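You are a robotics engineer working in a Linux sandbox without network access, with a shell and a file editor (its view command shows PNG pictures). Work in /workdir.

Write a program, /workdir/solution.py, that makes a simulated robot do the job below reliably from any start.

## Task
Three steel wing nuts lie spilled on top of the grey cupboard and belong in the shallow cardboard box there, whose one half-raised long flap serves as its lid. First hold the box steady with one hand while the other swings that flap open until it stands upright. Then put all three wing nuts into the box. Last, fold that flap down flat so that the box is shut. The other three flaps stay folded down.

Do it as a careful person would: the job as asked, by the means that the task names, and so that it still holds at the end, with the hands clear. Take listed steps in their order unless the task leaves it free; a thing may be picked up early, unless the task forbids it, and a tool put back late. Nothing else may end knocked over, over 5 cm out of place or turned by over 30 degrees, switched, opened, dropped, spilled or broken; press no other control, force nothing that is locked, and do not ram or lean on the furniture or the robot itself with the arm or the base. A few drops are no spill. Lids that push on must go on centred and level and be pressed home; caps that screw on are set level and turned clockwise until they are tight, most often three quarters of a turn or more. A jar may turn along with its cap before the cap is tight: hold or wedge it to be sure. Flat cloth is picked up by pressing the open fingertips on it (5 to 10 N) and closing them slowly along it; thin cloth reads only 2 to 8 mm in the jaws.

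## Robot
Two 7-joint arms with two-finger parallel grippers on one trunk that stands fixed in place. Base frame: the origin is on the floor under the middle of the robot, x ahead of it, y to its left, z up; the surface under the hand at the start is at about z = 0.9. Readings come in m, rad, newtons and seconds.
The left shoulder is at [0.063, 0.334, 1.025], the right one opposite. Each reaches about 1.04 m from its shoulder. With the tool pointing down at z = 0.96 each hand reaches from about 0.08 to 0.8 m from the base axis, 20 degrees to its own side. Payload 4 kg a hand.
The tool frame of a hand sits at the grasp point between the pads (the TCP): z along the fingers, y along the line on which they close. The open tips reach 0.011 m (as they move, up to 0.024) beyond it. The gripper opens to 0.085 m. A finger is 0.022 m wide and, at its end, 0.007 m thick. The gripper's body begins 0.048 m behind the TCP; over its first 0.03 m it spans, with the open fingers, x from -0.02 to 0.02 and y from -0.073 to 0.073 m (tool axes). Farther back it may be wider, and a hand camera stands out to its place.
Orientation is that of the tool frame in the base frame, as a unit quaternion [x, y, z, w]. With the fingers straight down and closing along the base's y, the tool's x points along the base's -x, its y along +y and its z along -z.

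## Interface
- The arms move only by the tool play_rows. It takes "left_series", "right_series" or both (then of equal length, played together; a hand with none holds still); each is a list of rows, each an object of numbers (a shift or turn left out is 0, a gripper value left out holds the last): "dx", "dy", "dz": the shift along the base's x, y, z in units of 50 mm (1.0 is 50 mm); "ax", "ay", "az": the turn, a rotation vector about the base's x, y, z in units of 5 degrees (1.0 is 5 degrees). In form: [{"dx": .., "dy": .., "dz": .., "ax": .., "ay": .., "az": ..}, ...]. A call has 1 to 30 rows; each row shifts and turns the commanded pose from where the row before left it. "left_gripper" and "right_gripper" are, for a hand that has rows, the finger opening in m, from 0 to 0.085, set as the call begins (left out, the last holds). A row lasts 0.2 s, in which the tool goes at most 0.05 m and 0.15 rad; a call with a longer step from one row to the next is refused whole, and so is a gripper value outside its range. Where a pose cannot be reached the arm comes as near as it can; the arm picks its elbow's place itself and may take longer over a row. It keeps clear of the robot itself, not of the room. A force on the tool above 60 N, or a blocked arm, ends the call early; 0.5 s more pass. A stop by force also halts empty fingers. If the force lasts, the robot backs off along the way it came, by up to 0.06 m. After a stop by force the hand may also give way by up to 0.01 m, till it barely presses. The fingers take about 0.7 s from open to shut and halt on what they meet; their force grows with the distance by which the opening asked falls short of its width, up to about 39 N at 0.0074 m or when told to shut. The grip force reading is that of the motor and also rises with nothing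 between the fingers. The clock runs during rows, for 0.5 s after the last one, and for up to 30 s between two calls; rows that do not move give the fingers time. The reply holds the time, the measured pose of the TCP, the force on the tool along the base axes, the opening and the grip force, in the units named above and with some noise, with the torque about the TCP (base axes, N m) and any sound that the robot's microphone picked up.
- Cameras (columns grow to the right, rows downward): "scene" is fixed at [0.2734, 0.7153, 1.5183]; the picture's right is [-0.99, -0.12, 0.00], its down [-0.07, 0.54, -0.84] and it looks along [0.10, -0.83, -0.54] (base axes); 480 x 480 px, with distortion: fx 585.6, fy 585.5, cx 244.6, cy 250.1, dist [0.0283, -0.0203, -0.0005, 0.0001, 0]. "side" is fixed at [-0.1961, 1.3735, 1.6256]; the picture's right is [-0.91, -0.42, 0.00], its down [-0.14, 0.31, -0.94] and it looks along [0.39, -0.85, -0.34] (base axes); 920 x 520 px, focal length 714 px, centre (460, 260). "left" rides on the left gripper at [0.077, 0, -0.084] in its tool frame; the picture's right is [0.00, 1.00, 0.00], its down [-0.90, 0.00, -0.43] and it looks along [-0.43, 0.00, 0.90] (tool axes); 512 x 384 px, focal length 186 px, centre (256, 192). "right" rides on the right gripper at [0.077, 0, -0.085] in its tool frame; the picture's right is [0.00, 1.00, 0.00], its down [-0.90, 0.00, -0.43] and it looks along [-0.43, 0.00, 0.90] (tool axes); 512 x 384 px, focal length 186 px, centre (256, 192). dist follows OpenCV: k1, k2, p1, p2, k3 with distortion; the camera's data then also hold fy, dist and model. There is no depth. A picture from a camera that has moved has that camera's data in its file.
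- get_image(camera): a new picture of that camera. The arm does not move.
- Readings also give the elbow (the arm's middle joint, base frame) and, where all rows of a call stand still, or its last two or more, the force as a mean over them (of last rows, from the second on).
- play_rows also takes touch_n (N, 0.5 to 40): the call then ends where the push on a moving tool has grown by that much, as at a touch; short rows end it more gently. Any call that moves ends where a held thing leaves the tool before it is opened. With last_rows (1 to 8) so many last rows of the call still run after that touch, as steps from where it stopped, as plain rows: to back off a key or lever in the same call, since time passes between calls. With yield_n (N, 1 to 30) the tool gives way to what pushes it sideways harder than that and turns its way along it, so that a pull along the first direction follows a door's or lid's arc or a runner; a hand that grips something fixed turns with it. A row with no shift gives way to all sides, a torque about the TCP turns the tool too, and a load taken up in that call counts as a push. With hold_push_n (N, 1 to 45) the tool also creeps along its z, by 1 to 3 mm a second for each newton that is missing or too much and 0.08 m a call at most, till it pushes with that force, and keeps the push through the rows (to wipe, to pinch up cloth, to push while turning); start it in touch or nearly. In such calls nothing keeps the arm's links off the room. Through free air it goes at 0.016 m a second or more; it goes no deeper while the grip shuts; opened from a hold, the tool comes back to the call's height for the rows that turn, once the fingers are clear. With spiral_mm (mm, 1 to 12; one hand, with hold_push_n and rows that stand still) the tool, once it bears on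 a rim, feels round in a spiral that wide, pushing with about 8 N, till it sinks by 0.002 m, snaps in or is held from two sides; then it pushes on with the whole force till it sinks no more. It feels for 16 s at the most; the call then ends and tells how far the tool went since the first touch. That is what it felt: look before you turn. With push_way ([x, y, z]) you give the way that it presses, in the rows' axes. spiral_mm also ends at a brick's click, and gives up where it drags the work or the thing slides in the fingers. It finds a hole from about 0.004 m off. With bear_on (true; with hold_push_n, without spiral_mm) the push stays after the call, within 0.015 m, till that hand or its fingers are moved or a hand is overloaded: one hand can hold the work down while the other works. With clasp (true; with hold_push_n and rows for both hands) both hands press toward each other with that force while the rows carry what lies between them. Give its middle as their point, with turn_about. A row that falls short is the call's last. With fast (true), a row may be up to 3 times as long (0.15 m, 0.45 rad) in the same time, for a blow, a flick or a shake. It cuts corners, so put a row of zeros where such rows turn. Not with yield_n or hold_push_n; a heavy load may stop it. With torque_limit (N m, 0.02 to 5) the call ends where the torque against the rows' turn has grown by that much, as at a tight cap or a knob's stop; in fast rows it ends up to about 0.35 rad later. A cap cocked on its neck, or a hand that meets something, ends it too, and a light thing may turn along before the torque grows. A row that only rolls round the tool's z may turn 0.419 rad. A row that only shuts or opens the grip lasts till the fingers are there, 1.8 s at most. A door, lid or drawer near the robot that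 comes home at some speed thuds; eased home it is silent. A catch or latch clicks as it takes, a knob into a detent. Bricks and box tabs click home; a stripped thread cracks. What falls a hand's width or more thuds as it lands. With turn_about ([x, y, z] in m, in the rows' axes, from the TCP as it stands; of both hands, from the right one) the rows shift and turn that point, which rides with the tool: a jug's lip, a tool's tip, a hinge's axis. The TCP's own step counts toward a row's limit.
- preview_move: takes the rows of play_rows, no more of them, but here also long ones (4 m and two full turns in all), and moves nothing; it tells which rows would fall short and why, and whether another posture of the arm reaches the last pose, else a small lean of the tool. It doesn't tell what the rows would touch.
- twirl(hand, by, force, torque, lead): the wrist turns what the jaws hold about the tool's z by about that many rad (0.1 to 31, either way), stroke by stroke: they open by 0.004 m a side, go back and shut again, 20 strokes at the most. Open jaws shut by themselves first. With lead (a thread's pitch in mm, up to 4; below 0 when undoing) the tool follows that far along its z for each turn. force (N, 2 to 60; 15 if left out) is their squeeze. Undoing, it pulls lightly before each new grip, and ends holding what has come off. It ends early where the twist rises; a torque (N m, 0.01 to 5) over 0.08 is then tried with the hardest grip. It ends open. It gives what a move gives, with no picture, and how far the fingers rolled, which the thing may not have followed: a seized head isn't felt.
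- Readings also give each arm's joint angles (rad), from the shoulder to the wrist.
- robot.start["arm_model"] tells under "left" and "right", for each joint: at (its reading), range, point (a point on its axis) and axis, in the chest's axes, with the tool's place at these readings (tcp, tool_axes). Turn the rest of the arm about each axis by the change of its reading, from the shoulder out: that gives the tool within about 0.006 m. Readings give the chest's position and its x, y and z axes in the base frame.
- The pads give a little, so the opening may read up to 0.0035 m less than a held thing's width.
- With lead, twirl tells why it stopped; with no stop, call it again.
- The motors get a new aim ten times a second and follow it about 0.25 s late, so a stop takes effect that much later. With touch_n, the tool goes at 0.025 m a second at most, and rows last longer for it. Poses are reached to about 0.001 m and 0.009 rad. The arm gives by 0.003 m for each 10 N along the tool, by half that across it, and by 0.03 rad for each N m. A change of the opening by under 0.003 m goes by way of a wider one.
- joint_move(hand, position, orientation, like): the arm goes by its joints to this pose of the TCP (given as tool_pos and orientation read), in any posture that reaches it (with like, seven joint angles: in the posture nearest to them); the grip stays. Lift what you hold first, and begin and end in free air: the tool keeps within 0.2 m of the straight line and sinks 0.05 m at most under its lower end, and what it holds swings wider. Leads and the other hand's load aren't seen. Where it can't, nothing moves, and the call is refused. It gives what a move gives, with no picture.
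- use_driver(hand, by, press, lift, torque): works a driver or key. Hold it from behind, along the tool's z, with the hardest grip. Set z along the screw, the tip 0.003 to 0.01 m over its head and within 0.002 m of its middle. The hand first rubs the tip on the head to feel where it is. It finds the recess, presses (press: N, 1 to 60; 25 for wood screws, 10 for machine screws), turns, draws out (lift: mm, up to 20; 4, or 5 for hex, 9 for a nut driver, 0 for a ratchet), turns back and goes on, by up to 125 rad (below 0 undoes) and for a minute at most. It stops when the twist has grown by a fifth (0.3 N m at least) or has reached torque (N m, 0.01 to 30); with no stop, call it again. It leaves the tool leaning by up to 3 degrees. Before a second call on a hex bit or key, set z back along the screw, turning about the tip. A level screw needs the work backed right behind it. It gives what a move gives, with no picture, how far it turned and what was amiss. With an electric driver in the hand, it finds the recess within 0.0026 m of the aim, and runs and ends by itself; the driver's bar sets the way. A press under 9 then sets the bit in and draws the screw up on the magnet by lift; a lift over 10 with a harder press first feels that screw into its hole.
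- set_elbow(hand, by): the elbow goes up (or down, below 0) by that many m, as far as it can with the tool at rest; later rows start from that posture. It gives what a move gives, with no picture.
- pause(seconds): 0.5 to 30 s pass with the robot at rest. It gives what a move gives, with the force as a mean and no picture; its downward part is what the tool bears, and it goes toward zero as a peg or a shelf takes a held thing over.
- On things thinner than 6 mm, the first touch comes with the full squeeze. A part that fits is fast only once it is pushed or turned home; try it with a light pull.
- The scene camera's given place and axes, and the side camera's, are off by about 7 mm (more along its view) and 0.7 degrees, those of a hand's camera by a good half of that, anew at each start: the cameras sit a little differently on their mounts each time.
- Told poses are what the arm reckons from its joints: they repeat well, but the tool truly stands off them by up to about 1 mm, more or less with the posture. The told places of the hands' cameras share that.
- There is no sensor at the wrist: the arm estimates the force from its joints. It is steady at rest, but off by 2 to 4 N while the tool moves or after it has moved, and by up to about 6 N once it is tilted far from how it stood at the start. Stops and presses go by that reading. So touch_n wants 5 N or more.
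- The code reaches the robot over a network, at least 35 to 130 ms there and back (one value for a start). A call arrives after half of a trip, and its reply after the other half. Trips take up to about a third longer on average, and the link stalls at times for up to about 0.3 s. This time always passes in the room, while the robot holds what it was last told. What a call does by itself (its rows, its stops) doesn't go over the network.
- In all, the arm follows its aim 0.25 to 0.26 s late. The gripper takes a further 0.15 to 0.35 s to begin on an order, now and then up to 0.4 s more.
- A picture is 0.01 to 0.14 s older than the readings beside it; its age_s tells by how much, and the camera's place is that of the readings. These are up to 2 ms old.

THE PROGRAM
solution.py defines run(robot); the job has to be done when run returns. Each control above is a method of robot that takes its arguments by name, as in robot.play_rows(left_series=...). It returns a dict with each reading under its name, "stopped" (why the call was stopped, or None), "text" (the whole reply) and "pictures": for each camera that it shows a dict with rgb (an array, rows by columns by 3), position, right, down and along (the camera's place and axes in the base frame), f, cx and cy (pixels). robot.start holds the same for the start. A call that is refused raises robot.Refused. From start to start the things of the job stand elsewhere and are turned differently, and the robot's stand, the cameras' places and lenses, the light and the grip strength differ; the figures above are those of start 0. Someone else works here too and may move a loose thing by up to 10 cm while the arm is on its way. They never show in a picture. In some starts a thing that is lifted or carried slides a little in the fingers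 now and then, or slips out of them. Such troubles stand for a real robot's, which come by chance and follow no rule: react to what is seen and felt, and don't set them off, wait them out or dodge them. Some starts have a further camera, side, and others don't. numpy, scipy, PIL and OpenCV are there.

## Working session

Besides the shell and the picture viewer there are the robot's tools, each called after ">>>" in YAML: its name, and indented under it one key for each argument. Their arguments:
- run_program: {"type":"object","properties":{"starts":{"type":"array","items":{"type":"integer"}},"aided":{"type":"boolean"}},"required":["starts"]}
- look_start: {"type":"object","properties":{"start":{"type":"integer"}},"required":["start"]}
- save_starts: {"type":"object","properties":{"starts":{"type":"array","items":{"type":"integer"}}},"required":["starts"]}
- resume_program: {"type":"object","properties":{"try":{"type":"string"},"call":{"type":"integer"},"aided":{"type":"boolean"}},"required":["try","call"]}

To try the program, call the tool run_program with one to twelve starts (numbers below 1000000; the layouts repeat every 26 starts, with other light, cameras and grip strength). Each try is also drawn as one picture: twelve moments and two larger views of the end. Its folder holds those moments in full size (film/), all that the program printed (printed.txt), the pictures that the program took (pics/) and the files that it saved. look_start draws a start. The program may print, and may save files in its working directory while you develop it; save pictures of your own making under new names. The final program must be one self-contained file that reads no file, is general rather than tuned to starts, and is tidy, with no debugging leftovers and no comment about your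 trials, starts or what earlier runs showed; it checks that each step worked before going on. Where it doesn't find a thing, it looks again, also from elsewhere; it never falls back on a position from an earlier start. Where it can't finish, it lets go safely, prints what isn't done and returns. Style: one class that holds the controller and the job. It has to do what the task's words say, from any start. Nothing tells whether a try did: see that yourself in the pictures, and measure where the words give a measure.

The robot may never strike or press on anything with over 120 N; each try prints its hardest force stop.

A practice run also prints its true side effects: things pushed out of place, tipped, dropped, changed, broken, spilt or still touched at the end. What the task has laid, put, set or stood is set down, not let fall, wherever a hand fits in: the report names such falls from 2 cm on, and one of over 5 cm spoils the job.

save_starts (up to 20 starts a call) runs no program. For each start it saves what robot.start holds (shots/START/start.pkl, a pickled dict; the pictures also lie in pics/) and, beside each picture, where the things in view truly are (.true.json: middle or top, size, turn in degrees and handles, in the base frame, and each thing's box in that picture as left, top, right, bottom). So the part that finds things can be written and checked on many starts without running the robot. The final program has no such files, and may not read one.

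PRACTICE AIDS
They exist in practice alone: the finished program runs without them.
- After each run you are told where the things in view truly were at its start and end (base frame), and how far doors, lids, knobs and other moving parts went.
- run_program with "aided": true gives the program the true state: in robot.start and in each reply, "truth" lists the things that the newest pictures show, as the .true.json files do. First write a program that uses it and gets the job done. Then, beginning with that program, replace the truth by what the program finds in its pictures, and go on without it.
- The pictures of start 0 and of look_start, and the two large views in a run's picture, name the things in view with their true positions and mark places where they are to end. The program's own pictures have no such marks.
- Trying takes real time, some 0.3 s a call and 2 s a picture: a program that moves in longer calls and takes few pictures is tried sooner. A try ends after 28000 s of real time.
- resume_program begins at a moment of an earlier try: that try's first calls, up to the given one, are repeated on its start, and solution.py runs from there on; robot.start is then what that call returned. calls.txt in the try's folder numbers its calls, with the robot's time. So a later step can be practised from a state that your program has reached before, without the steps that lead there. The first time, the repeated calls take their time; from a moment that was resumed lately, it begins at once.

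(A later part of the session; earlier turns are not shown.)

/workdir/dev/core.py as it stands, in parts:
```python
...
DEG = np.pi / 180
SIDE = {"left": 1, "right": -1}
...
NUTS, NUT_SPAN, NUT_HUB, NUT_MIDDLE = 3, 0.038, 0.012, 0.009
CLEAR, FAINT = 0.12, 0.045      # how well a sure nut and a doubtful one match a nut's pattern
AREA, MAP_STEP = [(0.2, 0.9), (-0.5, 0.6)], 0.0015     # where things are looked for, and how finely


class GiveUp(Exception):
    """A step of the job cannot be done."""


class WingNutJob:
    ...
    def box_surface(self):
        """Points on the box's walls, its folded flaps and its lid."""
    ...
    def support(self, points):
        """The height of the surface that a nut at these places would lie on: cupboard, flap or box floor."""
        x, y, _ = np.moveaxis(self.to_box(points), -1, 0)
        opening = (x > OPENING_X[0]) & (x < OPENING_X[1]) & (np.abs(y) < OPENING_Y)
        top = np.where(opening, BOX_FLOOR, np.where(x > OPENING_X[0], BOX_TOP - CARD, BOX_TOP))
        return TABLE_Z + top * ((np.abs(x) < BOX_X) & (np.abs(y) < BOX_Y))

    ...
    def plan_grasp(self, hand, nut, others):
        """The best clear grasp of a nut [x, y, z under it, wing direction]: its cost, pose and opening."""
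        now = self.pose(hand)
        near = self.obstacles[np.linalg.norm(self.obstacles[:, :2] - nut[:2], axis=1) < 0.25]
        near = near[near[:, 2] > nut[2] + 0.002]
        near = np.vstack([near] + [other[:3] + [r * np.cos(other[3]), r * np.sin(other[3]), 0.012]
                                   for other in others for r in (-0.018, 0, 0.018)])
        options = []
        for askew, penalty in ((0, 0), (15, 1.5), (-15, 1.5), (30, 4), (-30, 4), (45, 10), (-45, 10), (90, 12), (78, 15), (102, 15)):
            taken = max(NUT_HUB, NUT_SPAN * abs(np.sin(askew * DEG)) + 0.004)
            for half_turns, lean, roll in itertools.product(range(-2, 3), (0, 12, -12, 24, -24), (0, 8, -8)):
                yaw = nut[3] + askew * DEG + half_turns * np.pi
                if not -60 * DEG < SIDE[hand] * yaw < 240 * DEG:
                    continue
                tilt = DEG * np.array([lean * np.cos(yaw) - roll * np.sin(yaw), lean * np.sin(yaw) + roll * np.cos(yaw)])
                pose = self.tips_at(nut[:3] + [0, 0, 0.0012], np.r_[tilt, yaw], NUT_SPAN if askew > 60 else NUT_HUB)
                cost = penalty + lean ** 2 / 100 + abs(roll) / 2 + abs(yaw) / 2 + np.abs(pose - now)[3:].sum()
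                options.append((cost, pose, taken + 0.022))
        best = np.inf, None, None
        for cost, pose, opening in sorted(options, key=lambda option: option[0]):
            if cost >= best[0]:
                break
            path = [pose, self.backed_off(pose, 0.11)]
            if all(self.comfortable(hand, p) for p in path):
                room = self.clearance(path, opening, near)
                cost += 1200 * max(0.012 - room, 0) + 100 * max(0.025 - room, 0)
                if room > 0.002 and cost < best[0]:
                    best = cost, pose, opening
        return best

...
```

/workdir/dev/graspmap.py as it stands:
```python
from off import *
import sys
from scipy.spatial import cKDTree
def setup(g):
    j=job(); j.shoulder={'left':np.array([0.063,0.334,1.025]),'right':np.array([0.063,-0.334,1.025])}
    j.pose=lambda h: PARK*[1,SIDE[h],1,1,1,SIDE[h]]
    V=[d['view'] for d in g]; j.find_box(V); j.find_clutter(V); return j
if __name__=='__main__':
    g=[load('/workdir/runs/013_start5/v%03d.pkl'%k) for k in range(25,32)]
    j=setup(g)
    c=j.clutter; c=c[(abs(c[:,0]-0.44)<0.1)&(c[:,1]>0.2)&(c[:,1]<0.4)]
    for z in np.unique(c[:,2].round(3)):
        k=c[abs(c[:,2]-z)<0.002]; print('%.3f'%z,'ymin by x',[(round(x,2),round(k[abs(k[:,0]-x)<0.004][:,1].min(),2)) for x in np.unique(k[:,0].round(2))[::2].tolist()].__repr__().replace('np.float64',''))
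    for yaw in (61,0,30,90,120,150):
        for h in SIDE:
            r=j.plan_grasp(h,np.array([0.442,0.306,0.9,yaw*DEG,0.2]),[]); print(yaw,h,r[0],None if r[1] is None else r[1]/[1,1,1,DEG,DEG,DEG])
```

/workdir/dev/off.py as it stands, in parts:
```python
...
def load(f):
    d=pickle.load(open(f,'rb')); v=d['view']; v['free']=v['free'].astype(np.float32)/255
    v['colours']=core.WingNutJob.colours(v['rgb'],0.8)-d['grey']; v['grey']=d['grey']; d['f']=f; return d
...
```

```bash
cd /workdir/dev && python3 - <<'E'
s=open('core.py').read()
old=s[s.index("        near = self.obstacles[np.linalg.norm(self.obstacles[:, :2] - nut[:2], axis=1) < 0.25]"):s.index("                    continue\n                tilt =")]
new='''        apart = np.linalg.norm(self.clutter - nut[:3] - [0, 0, NUT_MIDDLE], axis=1) > 0.025
        near = np.vstack([self.box_surface(), self.clutter[apart]])
        near = near[(np.linalg.norm(near[:, :2] - nut[:2], axis=1) < 0.35) & (near[:, 2] > nut[2] + 0.002)]
        near = np.vstack([near] + [other[:3] + [r * np.cos(other[3]), r * np.sin(other[3]), 0.012]
                                   for other in others for r in (-0.018, 0, 0.018)])
        options = []
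        for askew, penalty in ASKEW:
            taken = max(NUT_HUB, NUT_SPAN * abs(np.sin(askew * DEG)) + 0.004)
            for half_turns, lean, roll in itertools.product(range(-2, 3), LEANS, ROLLS):
                yaw = nut[3] + askew * DEG + half_turns * np.pi
                if not -60 * DEG < SIDE[hand] * yaw < 260 * DEG:
'''
s=s.replace(old,new)
s=s.replace('''AREA, MAP_STEP =''','''AREA, MAP_STEP =''')
s=s.replace('''# where things are looked for, and how finely
''','''# where things are looked for, and how finely

# The grasps to choose from, in degrees. A lean above 0 lowers the hand's camera; a roll lifts one finger.
ASKEW = [(0, 0), (15, 1.5), (-15, 1.5), (30, 4), (-30, 4), (45, 10), (-45, 10), (90, 12), (78, 15), (102, 15)]  # with costs
LEANS, ROLLS = (0, 12, -12, 24, -24, 33, -36, -48), (0, 8, -8, 16, -16)
''')
s=s.replace("abs(roll) / 2 + abs(yaw) / 2","roll ** 2 / 16 + abs(yaw) / 2")
open('core.py','w').write(s)
E
time python3 graspmap.py | tail -12
```

```text
61 left 24.89114876166376 [ 0.44   0.296  0.928  7.983 32.02  76.   ]
61 right 33.86839358353823 [   0.439    0.295    0.929   10.456   35.365 -119.   ]
0 left 36.56507644423174 [ 0.44   0.297  0.93   8.    33.    90.   ]
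0 right 44.53206681576237 [  0.44    0.293   0.928   8.     48.    -90.   ]
30 left 33.617877533747894 [ 0.439  0.296  0.928  8.541 31.876 75.   ]
30 right 38.12764199436991 [   0.439    0.295    0.929   11.072   35.177 -120.   ]
90 left 25.117877533747915 [ 0.439  0.296  0.928  8.541 31.876 75.   ]
90 right 32.895921997168834 [  0.44    0.292   0.927   8.     48.    -90.   ]
120 left 27.777969738173663 [ 0.44   0.296  0.929  8.    33.    90.   ]
120 right 36.895921997168834 [  0.44    0.292   0.927   8.     48.    -90.   ]
150 left 41.02883393282998 [ 0.439  0.297  0.93   9.572 32.579 60.   ]
150 right 44.10124456306102 [   0.438    0.294    0.928   17.072   45.569 -120.   ]
real	0m3.325s
user	0m3.594s
sys	0m0.085s
```

```bash
cd /workdir/dev && sed -i 's/(0, 12, -12, 24, -24, 33, -36, -48)/(0, 12, -12, 24, -24, -36, -48)/' core.py && python3 graspmap.py | tail -12 && cat > gm2.py <<'E'
from graspmap import *
rng=np.random.default_rng(0)
ims=[]
for run,ks in (('013_start5',range(11,18)),('013_start3',range(11,18)),('013_start6',range(11,18)),('013_start14',range(11,18))):
    g=[load('/workdir/runs/%s/v%03d.pkl'%(run,k)) for k in ks]
    assert all(d['by']=='survey' for d in g)
    j=setup(g)
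    im=np.full((500,800,3),60,np.uint8)
    P=lambda p:(int((0.55-p[1])*900),int((0.78-p[0])*900))
    for p in j.obstacles: cv2.circle(im,P(p),1,(200,200,200),-1)
    low=cKDTree(j.obstacles[j.obstacles[:,2]<0.925][:,:2]); tmax=0
    for x in np.arange(j.top[0][0]+0.02,j.box[0]+0.05,0.025):
        for y in np.arange(max(j.top[0][1]+0.02,-0.4),0.42,0.025):
            p=np.array([x,y,0.9])
            if j.support(p)>0.9: continue
            yaw=rng.uniform(0,np.pi)
            pts=p[:2]+np.outer([-0.019,0,0.019],[np.cos(yaw),np.sin(yaw)])
            dd=low.query(pts)[0].min()
            if dd<0.006 or dd>0.08: continue
            n=np.r_[p,yaw,0.2]; t=time.time()
            c=[j.plan_grasp(h,n,[])[0] for h in SIDE]; tmax=max(tmax,time.time()-t)
            k=int(np.argmin([c[0]+50*max(-y-0.1,0),c[1]+50*max(y-0.1,0)])); m=c[k]
            col=(0,0,255) if not np.isfinite(m) else (0,160,255) if m>20 else (0,255,0)
            cv2.line(im,P(pts[0]),P(pts[2]),col,2 if k==0 else 1)
    print(run,tmax); ims.append(im)
cv2.imwrite('/tmp/a.png',np.vstack([np.hstack(ims[:2]),np.hstack(ims[2:])]))
E
time python3 gm2.py
```

```text
61 left 37.06234611468787 [  0.439   0.295   0.929  10.456  35.365 241.   ]
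61 right 33.86839358353823 [   0.439    0.295    0.929   10.456   35.365 -119.   ]
0 left 48.646773650495874 [  0.444   0.297   0.931  -5.657  28.284 135.   ]
0 right 44.53206681576237 [  0.44    0.293   0.928   8.     48.    -90.   ]
30 left 41.269234647959706 [  0.439   0.295   0.929  11.072  35.177 240.   ]
30 right 38.12764199436991 [   0.439    0.295    0.929   11.072   35.177 -120.   ]
90 left 39.63748330774927 [  0.438   0.293   0.926  12.423  46.364 255.   ]
90 right 32.895921997168834 [  0.44    0.292   0.927   8.     48.    -90.   ]
120 left 48.13748330774927 [  0.438   0.293   0.926  12.423  46.364 255.   ]
120 right 36.895921997168834 [  0.44    0.292   0.927   8.     48.    -90.   ]
150 left 47.24283721665081 [  0.438   0.294   0.928  17.072  45.569 240.   ]
150 right 44.10124456306102 [   0.438    0.294    0.928   17.072   45.569 -120.   ]
013_start5 0.4903578758239746Traceback (most recent call last):
  File "/workdir/dev/gm2.py", line 6, in <module>
    assert all(d['by']=='survey' for d in g)
           ~~~^^^^^^^^^^^^^^^^^^^^^^^^^^^^^^
AssertionError

real	0m22.312s
user	0m22.672s
sys	0m0.060s
```

View /tmp/a.png

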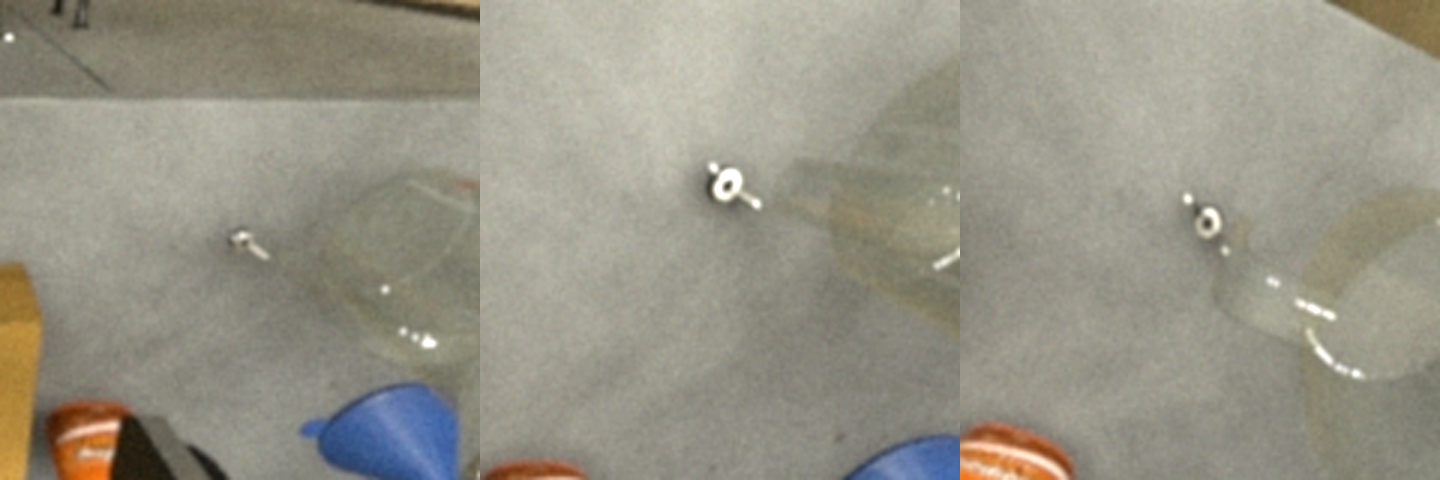

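```bash
cd /workdir/dev && sed -i 's/range(11,18)/range(1,8)/g; s/    j=setup(g)/    j=setup(g); j.note_box(np.r_[j.box[:3],0])/' gm2.py && python3 gm2.py; cd ../runs; grep -v "look\|true \|drop \|grasp " 013_start3/log.txt | sed -n 10,48p | cut -c1-230; echo; grep  "PICKED\|PLACED\|nuts\|pinned\|true\|TIGHT\|left the" 013_start8/log.txt | cut -c1-230
```

```text
013_start5 0.5091986656188965
013_start3 0.5190961360931396
013_start6 0.5378453731536865
013_start14 0.39795565605163574
  15.2   play right 6 0.085 None [ 0.36  -0.08   1.2   10.213 -0.094  0.23 ] w 0.0851 F [-0.4, -0.2, 2.3] J [ 0.4  0.1 -0.4  1.3  0.2  1.7  2.3] E1.44 
  18.5   play right 6 None None [  0.36   -0.269   1.2     9.845   0.083 -15.106] w 0.0851 F [-1.4, -0.1, 1.6] J [ 0.1 -0.1 -0.1  1.5  0.   1.6  2.7] E1.44 
  23.4   play left 16 0.04 None [ 0.399  0.06   1.023 39.765 -0.097 89.483] w 0.0401 F [-0.7, -0.3, 0.7] J [ 0.3  0.2 -0.9  2.1  1.   1.  -0.2] E1.44 
  27.4   play left 14 None None [ 0.28   0.33   1.2    0.207 -0.656 35.057] w 0.0401 F [-0.1, -2.9, 1.5] J [ 0.4 -0.2  0.3  1.6  0.1  1.8  2.4] E1.43 
  27.4   play right 5 None None [  0.28   -0.33    1.2     0.103   0.328 -34.804] w 0.0851 F [-1.1, 0.7, 1.3] J [ 0.  -0.2  0.   1.5 -0.   1.8  2.5] E1.44 
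  29.2 parked [-0.  -0.2 -0.   1.5 -0.   1.8  2.5] [ 0.  -0.2  0.   1.5 -0.   1.8  2.5]
  31.6   play left 10 0.085 None [ 0.375  0.018  1.199  9.757  0.44  -0.23 ] w 0.0851 F [-0.2, -1.0, 0.0] J [ 0.5  0.3 -0.5  1.1  0.3  1.7  2.2] E1.43 
  31.6   play right 5 0.085 None [  0.375  -0.29    1.2    10.062  -0.092 -15.463] w 0.0851 F [-1.8, 0.7, 1.4] J [ 0.1 -0.1 -0.   1.5  0.   1.6  2.7] E1.44 
  34.1   play left 6 0.085 None [ 0.535  0.111  1.2   15.174 -0.23   0.   ] w 0.0851 F [0.9, -0.1, -0.7] J [ 0.3  0.4 -0.5  1.   0.3  1.6  2.5] E1.42 
  34.1   play right 5 0.085 None [ 0.514 -0.222  1.2   14.938 -0.203 -5.084] w 0.0851 F [-0.7, 1.7, 2.6] J [ 0.2  0.2 -0.1  1.2  0.1  1.5  2.8] E1.44 
  36.6   play left 6 0.085 None [ 0.515  0.29   1.2   15.081 -0.128 20.103] w 0.0851 F [-1.8, 2.1, 0.8] J [-0.2  0.2 -0.3  1.2  0.1  1.5  2.6] E1.44 
  39.0   play left 6 0.085 None [ 0.356  0.261  1.199  4.726  0.259 20.169] w 0.0851 F [-2.3, -0.6, -0.8] J [-0.2 -0.1 -0.4  1.4 -0.   1.7  2.6] E1.45 
  39.0   play right 6 0.085 None [ 0.377 -0.099  1.199  9.984  0.25   0.23 ] w 0.0851 F [-2.1, 0.1, 2.4] J [ 0.5  0.1 -0.3  1.3  0.1  1.6  2.4] E1.44 
  41.6   play right 6 None None [  0.358  -0.271   1.201   9.737   0.137 -14.65 ] w 0.0851 F [-0.9, 1.0, 2.5] J [ 0.2 -0.1 -0.   1.5  0.   1.6  2.7] E1.44 
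  45.7   play left 16 0.04 None [ 0.399  0.062  1.024 40.382  0.013 89.568] w 0.0405 F [-0.8, -1.1, 0.9] J [ 0.3  0.2 -0.9  2.1  1.1  1.  -0.2] E1.44 
  47.2   play left 5 None None [ 0.409  0.06   0.994 40.097 -0.339 89.741] w 0.0405 F [-0.8, -1.3, 0.4] J [ 0.3  0.3 -0.9  2.1  1.2  0.9 -0.4] E1.43 
  50.1   play left 16 None 6 [ 0.409  0.061  0.982 39.945 -0.173 89.741] w 0.0409 F [-1.0, -1.0, 0.2] J [ 0.4  0.3 -0.8  2.1  1.2  0.9 -0.4] E1.43 stopped in row 12 (left hand): TOUCH heard: thud
  52.1   play left 6 0.031 None [ 0.41   0.061  0.984 40.894 -0.362 89.914] w 0.0319 F [0.3, 0.6, 12.4] J [ 0.4  0.3 -0.8  2.1  1.2  0.9 -0.4] E1.43 
  52.1 HOLD [0.3, 0.6, 12.4] 0.0319
  54.3   play right 8 0 None [ 0.478 -0.139  1.077 44.667 -0.048 -0.124] w 0.0 F [0.1, -1.1, 4.5] J [ 0.3  0.  -0.4  2.   0.9  0.7  1.8] E1.45 
  54.3 HOLD [-0.5, 0.2, 11.8] 0.0319
  56.6   play right 6 None None [ 0.528 -0.139  1.028 45.178  0.049  0.124] w 0.0 F [0.4, 0.1, 3.4] J [ 0.3  0.2 -0.4  2.1  1.2  0.6  1.5] E1.44 
  60.3   play right 13 None 15 [ 0.594 -0.14   1.064 45.177 -0.382 -0.372] w 0.0 F [-0.8, 0.6, 2.4] J [ 0.2  0.3 -0.4  1.8  1.   0.6  1.8] E1.43 
  61.6   play right 4 None None [ 0.558 -0.139  1.099 45.283 -0.382 -0.372] w 0.0 F [0.8, 1.2, 2.2] J [ 0.2  0.2 -0.5  1.8  0.9  0.7  1.9] E1.44 
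  63.4   play right 7 None None [ 0.357 -0.109  1.19  25.07   0.205 -0.117] w 0.0 F [0.9, 0.7, 1.5] J [ 0.2 -0.1 -0.6  1.6  0.3  1.4  2.3] E1.44 
  66.3   play right 12 None None [  0.537  -0.129   1.14   24.758  -0.008 -80.197] w 0.0 F [-1.0, 1.5, 1.6] J [ 0.2  0.2 -0.4  1.4  0.4  1.2  1.1] E1.43 
  67.8   play left 5 0.045 None [ 0.397  0.062  1.022 39.765 -0.308 89.828] w 0.0452 F [-0.2, -0.7, 1.1] J [ 0.3  0.2 -0.9  2.1  1.   0.9 -0.2] E1.44 SHORT
  71.6   play left 14 None None [ 0.28   0.329  1.201  0.069 -0.218 35.022] w 0.0452 F [-1.1, -0.6, -0.7] J [ 0.4 -0.2  0.3  1.5  0.1  1.8  2.4] E1.44 
  71.6   play right 11 None None [  0.279  -0.33    1.2    -0.041   0.253 -34.913] w 0.0 F [-1.1, 0.9, 0.6] J [-0.2 -0.2 -0.1  1.5 -0.   1.8  2.6] E1.44 
  73.4 parked [-0.  -0.2 -0.   1.5  0.   1.8  2.5] [-0.2 -0.2 -0.1  1.5 -0.   1.8  2.6]
  76.2   play left 8 0.085 None [ 0.34   0.061  1.201 10.212 -0.229  0.   ] w 0.0851 F [-1.4, -0.7, -0.2] J [ 0.4  0.1 -0.5  1.3  0.2  1.7  2.2] E1.44 
  76.2   play right 6 0.085 None [  0.341  -0.25    1.2    10.03   -0.268 -14.878] w 0.0851 F [-0.7, -0.1, 1.2] J [-0.  -0.2 -0.3  1.5  0.   1.6  2.6] E1.44 
  78.8   play left 6 0.085 None [ 0.499  0.148  1.2   14.932  0.215 -0.116] w 0.0851 F [-1.1, -0.1, 0.1] J [ 0.2  0.3 -0.4  1.1  0.2  1.6  2.6] E1.43 
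  78.8   play right 5 0.085 None [ 0.48  -0.181  1.2   14.968  0.14  -5.09 ] w 0.0851 F [-0.6, 0.8, 1.2] J [ 0.1  0.2 -0.4  1.2  0.2  1.5  2.6] E1.44 
  81.4   play left 6 0.085 None [ 0.481  0.331  1.2   14.94  -0.068 19.855] w 0.0851 F [-0.9, -0.2, -1.6] J [-0.2  0.1 -0.2  1.3  0.   1.5  2.8] E1.44 
  83.8   play left 6 0.085 None [ 0.32   0.301  1.199  4.881  0.043 19.943] w 0.0851 F [-0.8, 0.5, -0.7] J [-0.2 -0.2 -0.3  1.5 -0.   1.7  2.8] E1.44 
  83.8   play right 6 0.085 None [ 0.339 -0.059  1.2   10.098  0.344 -0.   ] w 0.0851 F [-0.8, 0.8, 2.4] J [ 0.4  0.1 -0.5  1.3  0.2  1.7  2.2] E1.44 
  83.8 nuts [ 0.308 -0.032  0.9   45.     0.182] [ 0.356 -0.149  0.9   37.5    0.16 ] [  0.35    0.019   0.9   -75.      0.152] [  0.394  -0.062   0.9   -52.5     0.083] +4 1.0s
  88.6   play left 4 None None [ 0.279  0.33   1.2    0.322 -0.259 35.166] w 0.0851 F [-0.5, -0.5, 0.0] J [-0.3 -0.2 -0.2  1.5 -0.   1.8  2.6] E1.44 

  12.5 box 7 [ 0.605 -0.089  0.408 45.324] match 0.99 true ([0.606, -0.087], 1.0, [45.0]) 0.3s
  20.0 box 1 [ 0.605 -0.091  0.735 47.176] match 0.99 true ([0.606, -0.087], 1.0, [45.0]) 0.0s
  40.0 box 2 [ 0.603 -0.089  0.648 -1.975] match 0.99 true ([0.606, -0.087], 1.0, [0.1]) 0.1s
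  54.7 box 7 [ 0.605 -0.089  0.545  0.316] match 0.99 true ([0.606, -0.087], 1.0, [0.1]) 0.3s
  54.7 nuts [ 0.379  0.117  0.9   60.     0.194] [ 0.368  0.253  0.9   22.5    0.191] [ 0.391 -0.021  0.9   67.5    0.173] [ 0.443 -0.065  0.9   75.     0.086] +2 1.0s
  54.7 true ([0.394, -0.019, 0.91], 62.0, 0) ([0.381, 0.119, 0.91], 51.0, 0) ([0.372, 0.258, 0.91], -155.0, 0)
  62.4 nuts [0.373 0.258 0.9   0.    0.352] [ 0.383  0.124  0.9   45.     0.253] +1 0.4s
  62.4 true ([0.394, -0.019, 0.91], 62.0, 0) ([0.381, 0.119, 0.91], 51.0, 0) ([0.372, 0.258, 0.91], -155.0, 0)
  62.4 pinned [ 0.38   0.122  0.9   54.     0.253]
  70.3 PICKED True 0.0124
  75.1 box 1 [ 0.605 -0.09   0.473  7.097] match 0.98 true ([0.606, -0.087], 1.0, [0.1]) 0.0s
  83.4 PLACED True
  84.8 nuts [ 0.637 -0.125  0.908  0.     0.253] +0 0.6s
  84.8 true ([0.394, -0.019, 0.91], 62.0, 0) ([0.637, -0.124, 0.918], -180.0, 0) ([0.372, 0.258, 0.91], -155.0, 0)
  91.0 nuts [ 0.368  0.255  0.9   22.5    0.21 ] +1 0.7s
  91.0 true ([0.394, -0.019, 0.91], 62.0, 0) ([0.637, -0.124, 0.918], -180.0, 0) ([0.372, 0.258, 0.91], -155.0, 0)
  91.0 pinned [ 0.372  0.257  0.9   24.     0.21 ]
  92.8 nuts [ 0.37   0.256  0.9   22.5    0.228] +1 0.6s
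  92.8 true ([0.394, -0.019, 0.91], 62.0, 0) ([0.637, -0.124, 0.918], -180.0, 0) ([0.372, 0.258, 0.91], -155.0, 0)
  92.8 pinned [ 0.371  0.257  0.9   24.     0.228]
 100.2 PICKED True 0.0124
 103.8 box 1 [ 0.605 -0.088  0.335  0.29 ] match 0.98 true ([0.606, -0.087], 1.0, [0.1]) 0.0s
 112.4 PLACED True
 113.8 nuts [ 0.637 -0.125  0.908  0.     0.24 ] [ 0.634 -0.051  0.908  0.     0.239] +0 0.5s
 113.8 true ([0.394, -0.019, 0.91], 62.0, 0) ([0.637, -0.124, 0.918], -180.0, 0) ([0.635, -0.052, 0.918], -180.0, 0)
 123.1 nuts [ 0.397 -0.014  0.9   60.     0.247] [  0.445  -0.059   0.9   -15.      0.114] +1 0.5s
 123.1 true ([0.394, -0.019, 0.91], 62.0, 0) ([0.637, -0.124, 0.918], -180.0, 0) ([0.635, -0.052, 0.918], -180.0, 0)
 123.1 pinned [ 0.393 -0.017  0.9   60.     0.247]
 134.4 PICKED False 0.034
 146.2 box 7 [ 0.605 -0.089  0.527  0.685] match 0.99 true ([0.606, -0.087], 1.0, [0.1]) 0.3s
 146.2 nuts [ 0.389 -0.018  0.9   67.5    0.196] [  0.647  -0.054   0.908 -22.5     0.102] [ 0.442 -0.065  0.9   82.5    0.084] +4 1.1s
 146.2 true ([0.392, -0.018, 0.91], 60.0, 0) ([0.637, -0.124, 0.918], -180.0, 0) ([0.635, -0.052, 0.918], -180.0, 0)
 156.3 nuts [ 0.394 -0.014  0.9   60.     0.228] [  0.445  -0.059   0.9   -15.      0.119] [  0.349   0.058   0.9   -82.5     0.103] [ 0.349  0.027  0.9   82.5    0.094] +0 0.4s
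 156.3 true ([0.392, -0.018, 0.91], 60.0, 0) ([0.637, -0.124, 0.918], -180.0, 0) ([0.635, -0.052, 0.918], -180.0, 0)
 156.3 pinned [ 0.39  -0.017  0.9   60.     0.228]
 166.8 PICKED False 0.034
 178.7 box 7 [ 0.605 -0.089  0.609  0.083] match 0.99 true ([0.606, -0.087], 1.0, [0.1]) 0.4s
 178.7 nuts [ 0.457 -0.087  0.9   60.     0.18 ] [  0.643  -0.053   0.908 -30.      0.12 ] [ 0.656 -0.126  0.908 -7.5    0.084] +2 1.1s
 178.7 true ([0.459, -0.088, 0.91], 61.0, 0) ([0.637, -0.124, 0.918], -180.0, 0) ([0.635, -0.052, 0.918], -180.0, 0)
 191.2 nuts [ 0.455 -0.09   0.9   30.     0.187] [ 0.44  -0.066  0.9   45.     0.081] +3 0.4s
 191.2 true ([0.459, -0.088, 0.91], 61.0, 0) ([0.637, -0.124, 0.918], -180.0, 0) ([0.635, -0.052, 0.918], -180.0, 0)
 191.2 pinned [ 0.459 -0.088  0.9   60.     0.187]
 202.9 PICKED False 0.0528
 213.1 box 7 [ 0.605 -0.089  0.513  0.63 ] match 0.99 true ([0.606, -0.087], 1.0, [0.1]) 0.3s
 213.1 nuts [  0.454  -0.096   0.9   -45.      0.178] [  0.646  -0.053   0.908 -15.      0.132] [  0.644  -0.122   0.908 -30.      0.119] +3 1.0s
 213.1 true ([0.457, -0.097, 0.91], 131.0, 0) ([0.637, -0.124, 0.918], -180.0, 0) ([0.635, -0.052, 0.918], -180.0, 0)
 220.0 nuts [  0.454  -0.096   0.9   -37.5     0.196] [ 0.442 -0.065  0.9   22.5    0.108] +1 0.5s
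 220.0 true ([0.457, -0.097, 0.91], 131.0, 0) ([0.637, -0.124, 0.918], -180.0, 0) ([0.635, -0.052, 0.918], -180.0, 0)
 220.0 pinned [  0.456  -0.097   0.9   132.      0.196]
 230.7 PICKED False 0.0449
 243.3 box 7 [ 0.605 -0.089  0.453  0.798] match 0.99 true ([0.606, -0.087], 1.0, [0.1]) 0.3s
 243.3 nuts [ 0.467 -0.08   0.9   -7.5    0.152] [  0.644  -0.053   0.908 -22.5     0.139] +4 1.2s
 243.3 true ([0.472, -0.075, 0.906], 163.0, 90) ([0.637, -0.124, 0.918], -180.0, 0) ([0.635, -0.052, 0.918], -180.0, 0)
 253.4 nuts [  0.469  -0.08    0.9   -52.5     0.175] [ 0.442 -0.065  0.9    0.     0.123] +0 0.5s
 253.4 true ([0.472, -0.075, 0.906], 163.0, 90) ([0.637, -0.124, 0.918], -180.0, 0) ([0.635, -0.052, 0.918], -180.0, 0)
 253.4 pinned [  0.475  -0.083   0.9   174.      0.175]
 261.6 PICKED True 0.0127
 263.4 box 1 [  0.605  -0.09    0.506 -20.   ] match 0.99 true ([0.606, -0.087], 1.0, [0.1]) 0.0s
 272.0 PLACED True
 272.9 nuts [  0.638  -0.086   0.908 -22.5     0.291] [ 0.635 -0.125  0.908  0.     0.241] [ 0.634 -0.051  0.908  0.     0.234] +0 0.5s
 272.9 true ([0.64, -0.083, 0.914], 150.0, 90) ([0.637, -0.124, 0.918], -180.0, 0) ([0.635, -0.052, 0.918], -180.0, 0)
 282.5 box 2 [ 0.604 -0.089  0.448 -1.234] match 0.99 true ([0.606, -0.087], 1.0, [0.1]) 0.1s
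 301.1 box 2 [ 0.603 -0.09   0.347 52.185] match 0.98 true ([0.606, -0.087], 1.0, [50.9]) 0.1s
 314.4 TIGHT ROUTE 0.000 right [ 0.63  -0.182  1.054  0.526  0.003 -0.251] [ 0.63  -0.182  1.21   0.526  0.003 -0.251] [ 0.444 -0.151  1.21   0.436  0.003  0.006] [ 0.444 -0.151  1.19   0.436  0.003  0.006]
 320.0 box 2 [ 0.604 -0.09   0.301 91.203] match 0.99 true ([0.606, -0.087], 1.0, [90.6]) 0.1s
```

View /tmp/a.png

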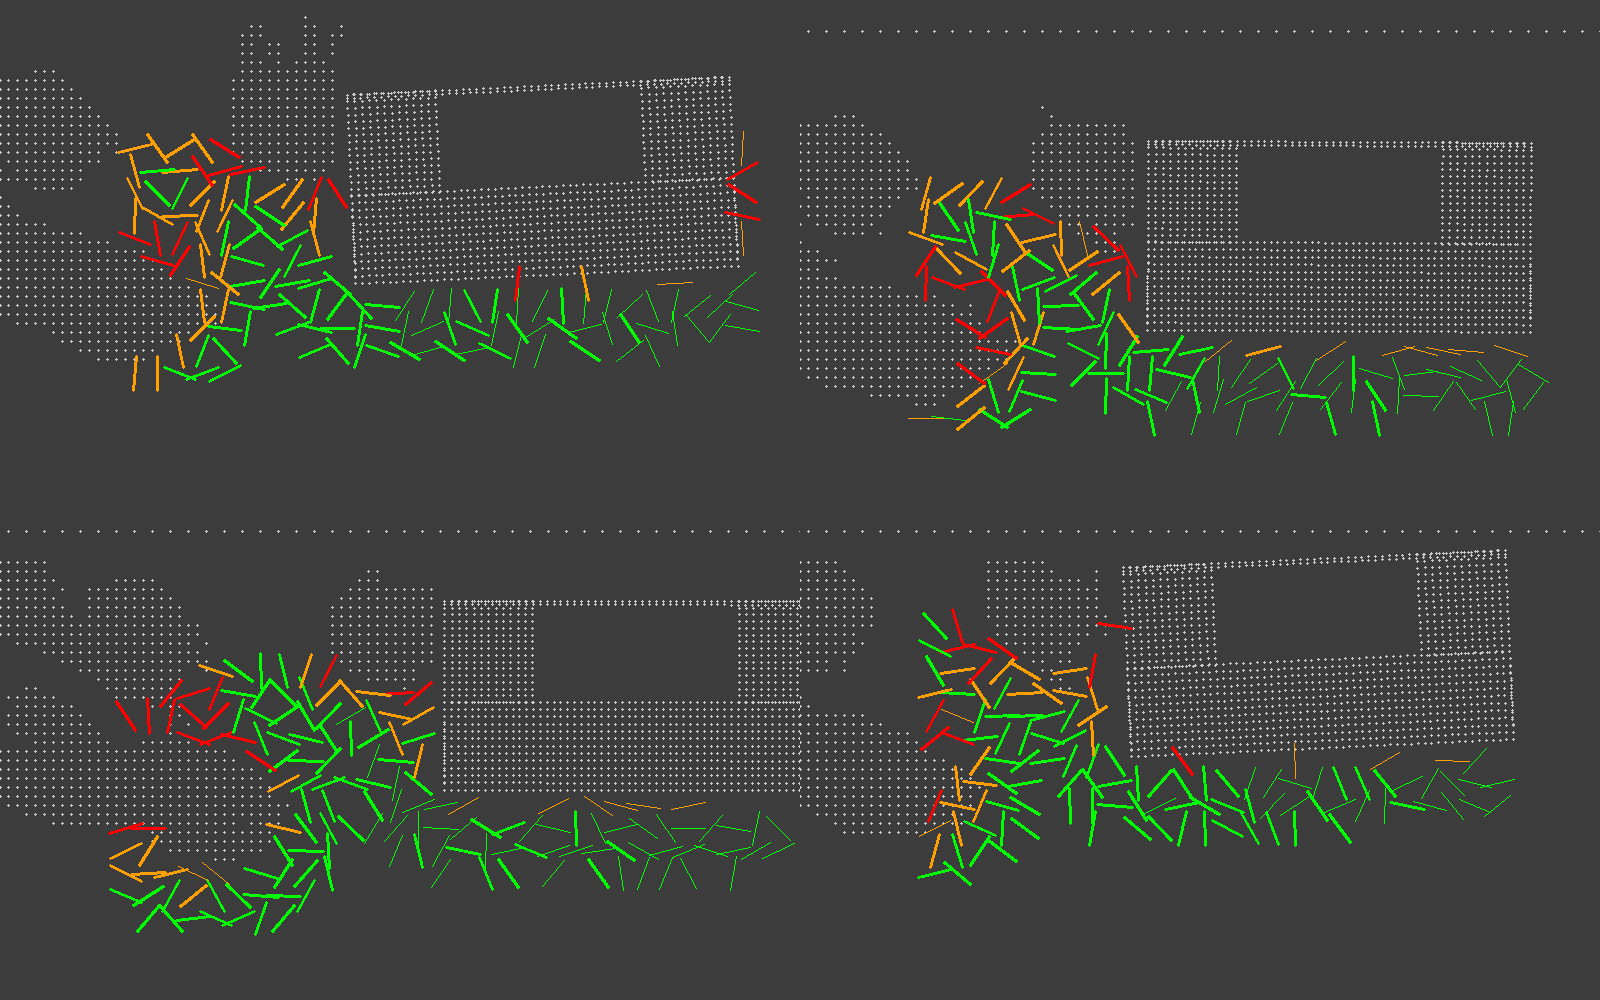

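```bash
cd /workdir/runs; awk '$1>113 && $1<136 || $1>150 && $1<168 || $1>186 && $1<204 || $1>216 && $1<232' 013_start8/log.txt | grep -v "look\|true \|drop " | cut -c1-260; grep " box " 013_start3/log.txt | head -4
```

```text
 113.8   play left 3 None None [ 0.646 -0.073  1.045 11.781 -0.174 10.618] w 0.0264 F [-0.4, -0.1, 0.9] J [ 0.6  1.1 -0.2  0.   0.4  1.8  2.3] E1.22 SHORT left hand out of reach, approached as far as the arm can: row 2 (row 2: joint 4 at its end (1 is at the s
 113.8 nuts [ 0.637 -0.125  0.908  0.     0.24 ] [ 0.634 -0.051  0.908  0.     0.239] +0 0.5s
 113.8 grasp left [ 0.391 -0.021  0.9   67.5    0.173] 1.8 [ 0.391 -0.021  0.926  0.     0.    67.5  ] w0.034 room 0.038 0.0s
 113.8 grasp right [ 0.391 -0.021  0.9   67.5    0.173] 2.3 [   0.391   -0.021    0.926    0.      -0.    -112.5  ] w0.034 room 0.038 0.0s
 119.2   play left 16 None None [ 0.28   0.33   1.2    0.034 -0.109 35.022] w 0.0264 F [1.0, -0.3, 2.5] J [-0.1 -0.2 -0.   1.5 -0.   1.8  2.6] E1.44 
 119.2 parked [-0.1 -0.2 -0.   1.5 -0.   1.8  2.6] [-0.4 -0.2 -0.3  1.5 -0.1  1.8  2.6]
 119.2 grasp right [ 0.391 -0.021  0.9   67.5    0.173] 2.3 [   0.391   -0.021    0.926    0.      -0.    -112.5  ] w0.034 room 0.038 0.0s
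 123.1   play right 12 0.034 None [   0.391   -0.022    0.987    0.191    0.127 -112.588] w 0.0336 F [1.4, 1.3, 1.6] J [ 0.4  0.4 -0.4  1.6  0.2  1.2  0.3] E1.41 
 123.1 nuts [ 0.397 -0.014  0.9   60.     0.247] [  0.445  -0.059   0.9   -15.      0.114] +1 0.5s
 123.1 pinned [ 0.393 -0.017  0.9   60.     0.247]
 123.1 grasp right [ 0.393 -0.017  0.9   60.     0.247] 1.2 [   0.393   -0.017    0.926    0.      -0.    -120.   ] w0.034 room 0.038 0.0s
 125.3   play right 6 0.034 None [   0.393   -0.017    0.96    -0.24    -0.271 -119.899] w 0.0336 F [0.7, 1.0, 2.2] J [ 0.5  0.5 -0.4  1.6  0.2  1.1  0.1] E1.40 
 127.2   play right 8 None 8 [   0.393   -0.017    0.925   -0.297   -0.172 -119.899] w 0.0336 F [1.1, 0.8, 0.2] J [ 0.5  0.5 -0.4  1.6  0.2  1.   0.1] E1.39 
 129.9   play right 6 0 None [   0.393   -0.017    0.925    0.141    0.214 -119.899] w 0.0124 F [1.6, 0.5, 3.3] J [ 0.5  0.5 -0.4  1.7  0.2  1.   0.1] E1.40 
 131.1   play right 4 None None [   0.393   -0.018    0.95     0.084    0.313 -119.899] w 0.0 F [1.0, 1.7, 0.0] J [ 0.5  0.5 -0.4  1.6  0.2  1.1  0.1] E1.40 
 133.2   play right 6 0.034 None [   0.393   -0.018    0.95    -0.198   -0.115 -119.899] w 0.034 F [0.7, 1.5, -0.4] J [ 0.5  0.5 -0.4  1.6  0.2  1.1  0.1] E1.40 
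 134.4   play right 4 None None [   0.393   -0.017    0.986   -0.198   -0.115 -119.899] w 0.034 F [0.6, 1.2, 0.0] J [ 0.5  0.4 -0.4  1.5  0.2  1.2  0.1] E1.41 
 134.4 PICKED False 0.034
 150.7   play left 4 None None [ 0.281  0.329  1.2   -0.15  -0.287 34.66 ] w 0.0852 F [-0.4, -0.5, -0.8] J [-0.3 -0.2 -0.2  1.5 -0.   1.8  2.6] E1.44 
 150.7   play right 8 None None [  0.28   -0.331   1.2     0.213   0.293 -35.022] w 0.0852 F [0.7, 0.6, 2.4] J [ 0.4 -0.2  0.3  1.6  0.1  1.8  2.4] E1.44 
 152.6 parked [-0.3 -0.2 -0.2  1.5 -0.   1.8  2.6] [-0.  -0.2 -0.   1.5 -0.   1.8  2.5]
 152.6 grasp right [ 0.389 -0.018  0.9   67.5    0.157] 2.3 [   0.389   -0.018    0.926    0.      -0.    -112.5  ] w0.034 room 0.040 0.0s
 156.3   play right 12 0.034 None [   0.389   -0.019    0.986    0.254    0.032 -112.588] w 0.0336 F [0.6, -0.2, 1.2] J [ 0.6  0.4 -0.3  1.6  0.1  1.2  0.3] E1.41 
 156.3 nuts [ 0.394 -0.014  0.9   60.     0.228] [  0.445  -0.059   0.9   -15.      0.119] [  0.349   0.058   0.9   -82.5     0.103] [ 0.349  0.027  0.9   82.5    0.094] +0 0.4s
 156.3 pinned [ 0.39  -0.017  0.9   60.     0.228]
 156.3 grasp right [ 0.39  -0.017  0.9   60.     0.228] 1.2 [   0.39    -0.017    0.926    0.      -0.    -120.   ] w0.034 room 0.040 0.0s
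 159.2   play right 6 0.034 None [   0.391   -0.016    0.962   -0.157    0.042 -119.842] w 0.0336 F [0.1, 0.9, 0.7] J [ 0.6  0.4 -0.3  1.6  0.1  1.1  0.2] E1.41 
 161.3   play right 9 None 8 [   0.391   -0.017    0.924   -0.198   -0.115 -119.842] w 0.0336 F [2.6, 0.6, 0.6] J [ 0.6  0.5 -0.3  1.7  0.1  1.   0.2] E1.40 
 163.2   play right 6 0 None [   0.391   -0.018    0.924   -0.199   -0.114 -120.254] w 0.0 F [2.7, 0.6, 0.2] J [ 0.6  0.5 -0.3  1.7  0.1  1.   0.2] E1.40 
 165.2   play right 6 0.034 None [   0.391   -0.018    0.924   -0.199   -0.114 -120.254] w 0.034 F [2.6, 0.6, 0.3] J [ 0.6  0.5 -0.3  1.7  0.1  1.   0.2] E1.40 
 166.8   play right 6 None None [   0.39    -0.017    0.987   -0.058    0.099 -119.743] w 0.034 F [0.5, 0.3, 0.9] J [ 0.6  0.4 -0.3  1.5  0.1  1.2  0.2] E1.41 
 166.8 PICKED False 0.034
 188.1 parked [-0.1 -0.2 -0.   1.5 -0.   1.8  2.6] [-0.  -0.2 -0.   1.5 -0.   1.8  2.6]
 188.1 grasp right [ 0.457 -0.087  0.9   60.     0.18 ] 13.4 [ 0.453 -0.088  0.927 11.591  3.106 15.   ] w0.053 room 0.018 0.0s
 191.2   play right 10 0.0528700576850888 None [ 0.441 -0.092  0.986 11.424  2.989 14.793] w 0.0528 F [0.7, -0.2, -0.2] J [ 0.3  0.3 -0.4  1.8  0.2  0.9  2.6] E1.43 
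 191.2 nuts [ 0.455 -0.09   0.9   30.     0.187] [ 0.44  -0.066  0.9   45.     0.081] +3 0.4s
 191.2 pinned [ 0.459 -0.088  0.9   60.     0.187]
 191.2 grasp right [ 0.459 -0.088  0.9   60.     0.187] 12.6 [ 0.455 -0.089  0.927 11.591  3.106 15.   ] w0.053 room 0.015 0.0s
 193.2   play right 5 0.0528700576850888 None [ 0.448 -0.092  0.962 11.73   3.191 15.25 ] w 0.0528 F [1.1, -0.8, 2.0] J [ 0.3  0.3 -0.3  1.8  0.3  0.8  2.6] E1.42 
 195.1   play right 8 None 8 [ 0.455 -0.088  0.928 11.764  3.032 14.793] w 0.0528 F [-1.1, 0.6, 0.6] J [ 0.3  0.4 -0.3  1.8  0.3  0.8  2.6] E1.41 
 198.2   play right 6 0 None [ 0.455 -0.088  0.928 11.862  3.161 14.793] w 0.0139 F [-1.3, 0.2, 2.3] J [ 0.3  0.4 -0.3  1.8  0.3  0.8  2.6] E1.41 
 199.4   play right 4 None None [ 0.45  -0.09   0.951 11.278  3.131 15.25 ] w 0.0 F [-0.9, 1.4, 0.4] J [ 0.3  0.3 -0.4  1.8  0.3  0.8  2.6] E1.42 
 201.7   play right 6 0.0528700576850888 None [ 0.451 -0.09   0.951 11.278  3.131 15.25 ] w 0.0528 F [-1.0, 1.4, 0.4] J [ 0.3  0.3 -0.4  1.8  0.3  0.8  2.6] E1.42 
 202.9   play right 4 None None [ 0.443 -0.092  0.986 11.527  3.106 14.679] w 0.0528 F [0.1, 1.6, 0.5] J [ 0.3  0.3 -0.4  1.8  0.2  0.9  2.6] E1.43 
 202.9 PICKED False 0.0528
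 217.6   play left 4 None None [ 0.28   0.329  1.2   -0.184 -0.178 34.913] w 0.0852 F [1.0, -1.5, 0.7] J [-0.3 -0.2 -0.2  1.5 -0.   1.8  2.6] E1.44 
 217.6   play right 8 None None [  0.28   -0.331   1.2    -0.081   0.506 -34.913] w 0.0852 F [-0.3, 0.6, 2.1] J [ 0.1 -0.2  0.1  1.5  0.   1.8  2.5] E1.44 
 217.6 parked [-0.3 -0.2 -0.2  1.5 -0.   1.8  2.6] [ 0.1 -0.2  0.1  1.5  0.   1.8  2.5]
 217.6 grasp right [  0.454  -0.096   0.9   -45.      0.143] 6.7 [  0.45   -0.096   0.927  11.591  -3.106 -15.   ] w0.045 room 0.020 0.0s
 220.0   play right 10 0.045 None [  0.438  -0.092   0.986  11.351  -3.395 -15.478] w 0.0451 F [0.1, 0.5, 0.8] J [ 0.4  0.3 -0.3  1.7  0.3  1.   2. ] E1.42 
 220.0 nuts [  0.454  -0.096   0.9   -37.5     0.196] [ 0.442 -0.065  0.9   22.5    0.108] +1 0.5s
 220.0 pinned [  0.456  -0.097   0.9   132.      0.196]
 220.0 grasp right [  0.456  -0.097   0.9   132.      0.196] 6.6 [  0.452  -0.096   0.927  11.413  -3.708 -18.   ] w0.045 room 0.016 0.0s
 221.9   play right 5 0.045 None [  0.445  -0.094   0.962  11.724  -3.787 -17.58 ] w 0.0451 F [1.7, 0.8, 1.8] J [ 0.5  0.4 -0.3  1.8  0.3  1.   1.9] E1.42 
 223.9   play right 8 None 8 [  0.453  -0.096   0.927  11.222  -3.294 -18.053] w 0.0451 F [1.3, 0.6, 0.3] J [ 0.4  0.4 -0.3  1.8  0.4  0.9  1.9] E1.41 
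 226.1   play right 6 0 None [  0.453  -0.096   0.927  11.222  -3.294 -18.053] w 0.0139 F [1.5, 1.0, 0.7] J [ 0.4  0.4 -0.3  1.8  0.4  0.9  1.9] E1.41 
 227.2   play right 4 None None [  0.447  -0.095   0.953  11.374  -3.783 -18.053] w 0.0 F [0.7, -0.5, 1.5] J [ 0.4  0.4 -0.3  1.8  0.4  0.9  1.9] E1.42 
 229.6   play right 6 0.045 None [  0.447  -0.095   0.953  11.262  -3.766 -18.053] w 0.0449 F [0.6, 0.1, 1.4] J [ 0.4  0.4 -0.3  1.8  0.4  0.9  1.9] E1.42 
 230.7   play right 4 None None [  0.44   -0.092   0.986  11.83   -3.843 -17.939] w 0.0449 F [1.5, 1.5, 0.3] J [ 0.4  0.3 -0.3  1.7  0.3  1.   1.9] E1.42 
 230.7 PICKED False 0.0449
  15.2 box 7 [ 0.517 -0.049 -0.34  46.175] match 0.97 true ([0.518, -0.05], 0.0, [45.0]) 0.5s
  23.4 box 1 [ 0.521 -0.047 -0.187 46.711] match 0.99 true ([0.518, -0.05], 0.0, [45.0]) 0.0s
  39.0 box 7 [ 0.517 -0.049 -0.158 46.445] match 0.97 true ([0.518, -0.05], 0.0, [45.0]) 0.4s
  45.7 box 1 [ 0.521 -0.047 -0.227 46.811] match 0.99 true ([0.518, -0.05], 0.0, [45.0]) 0.0s
```

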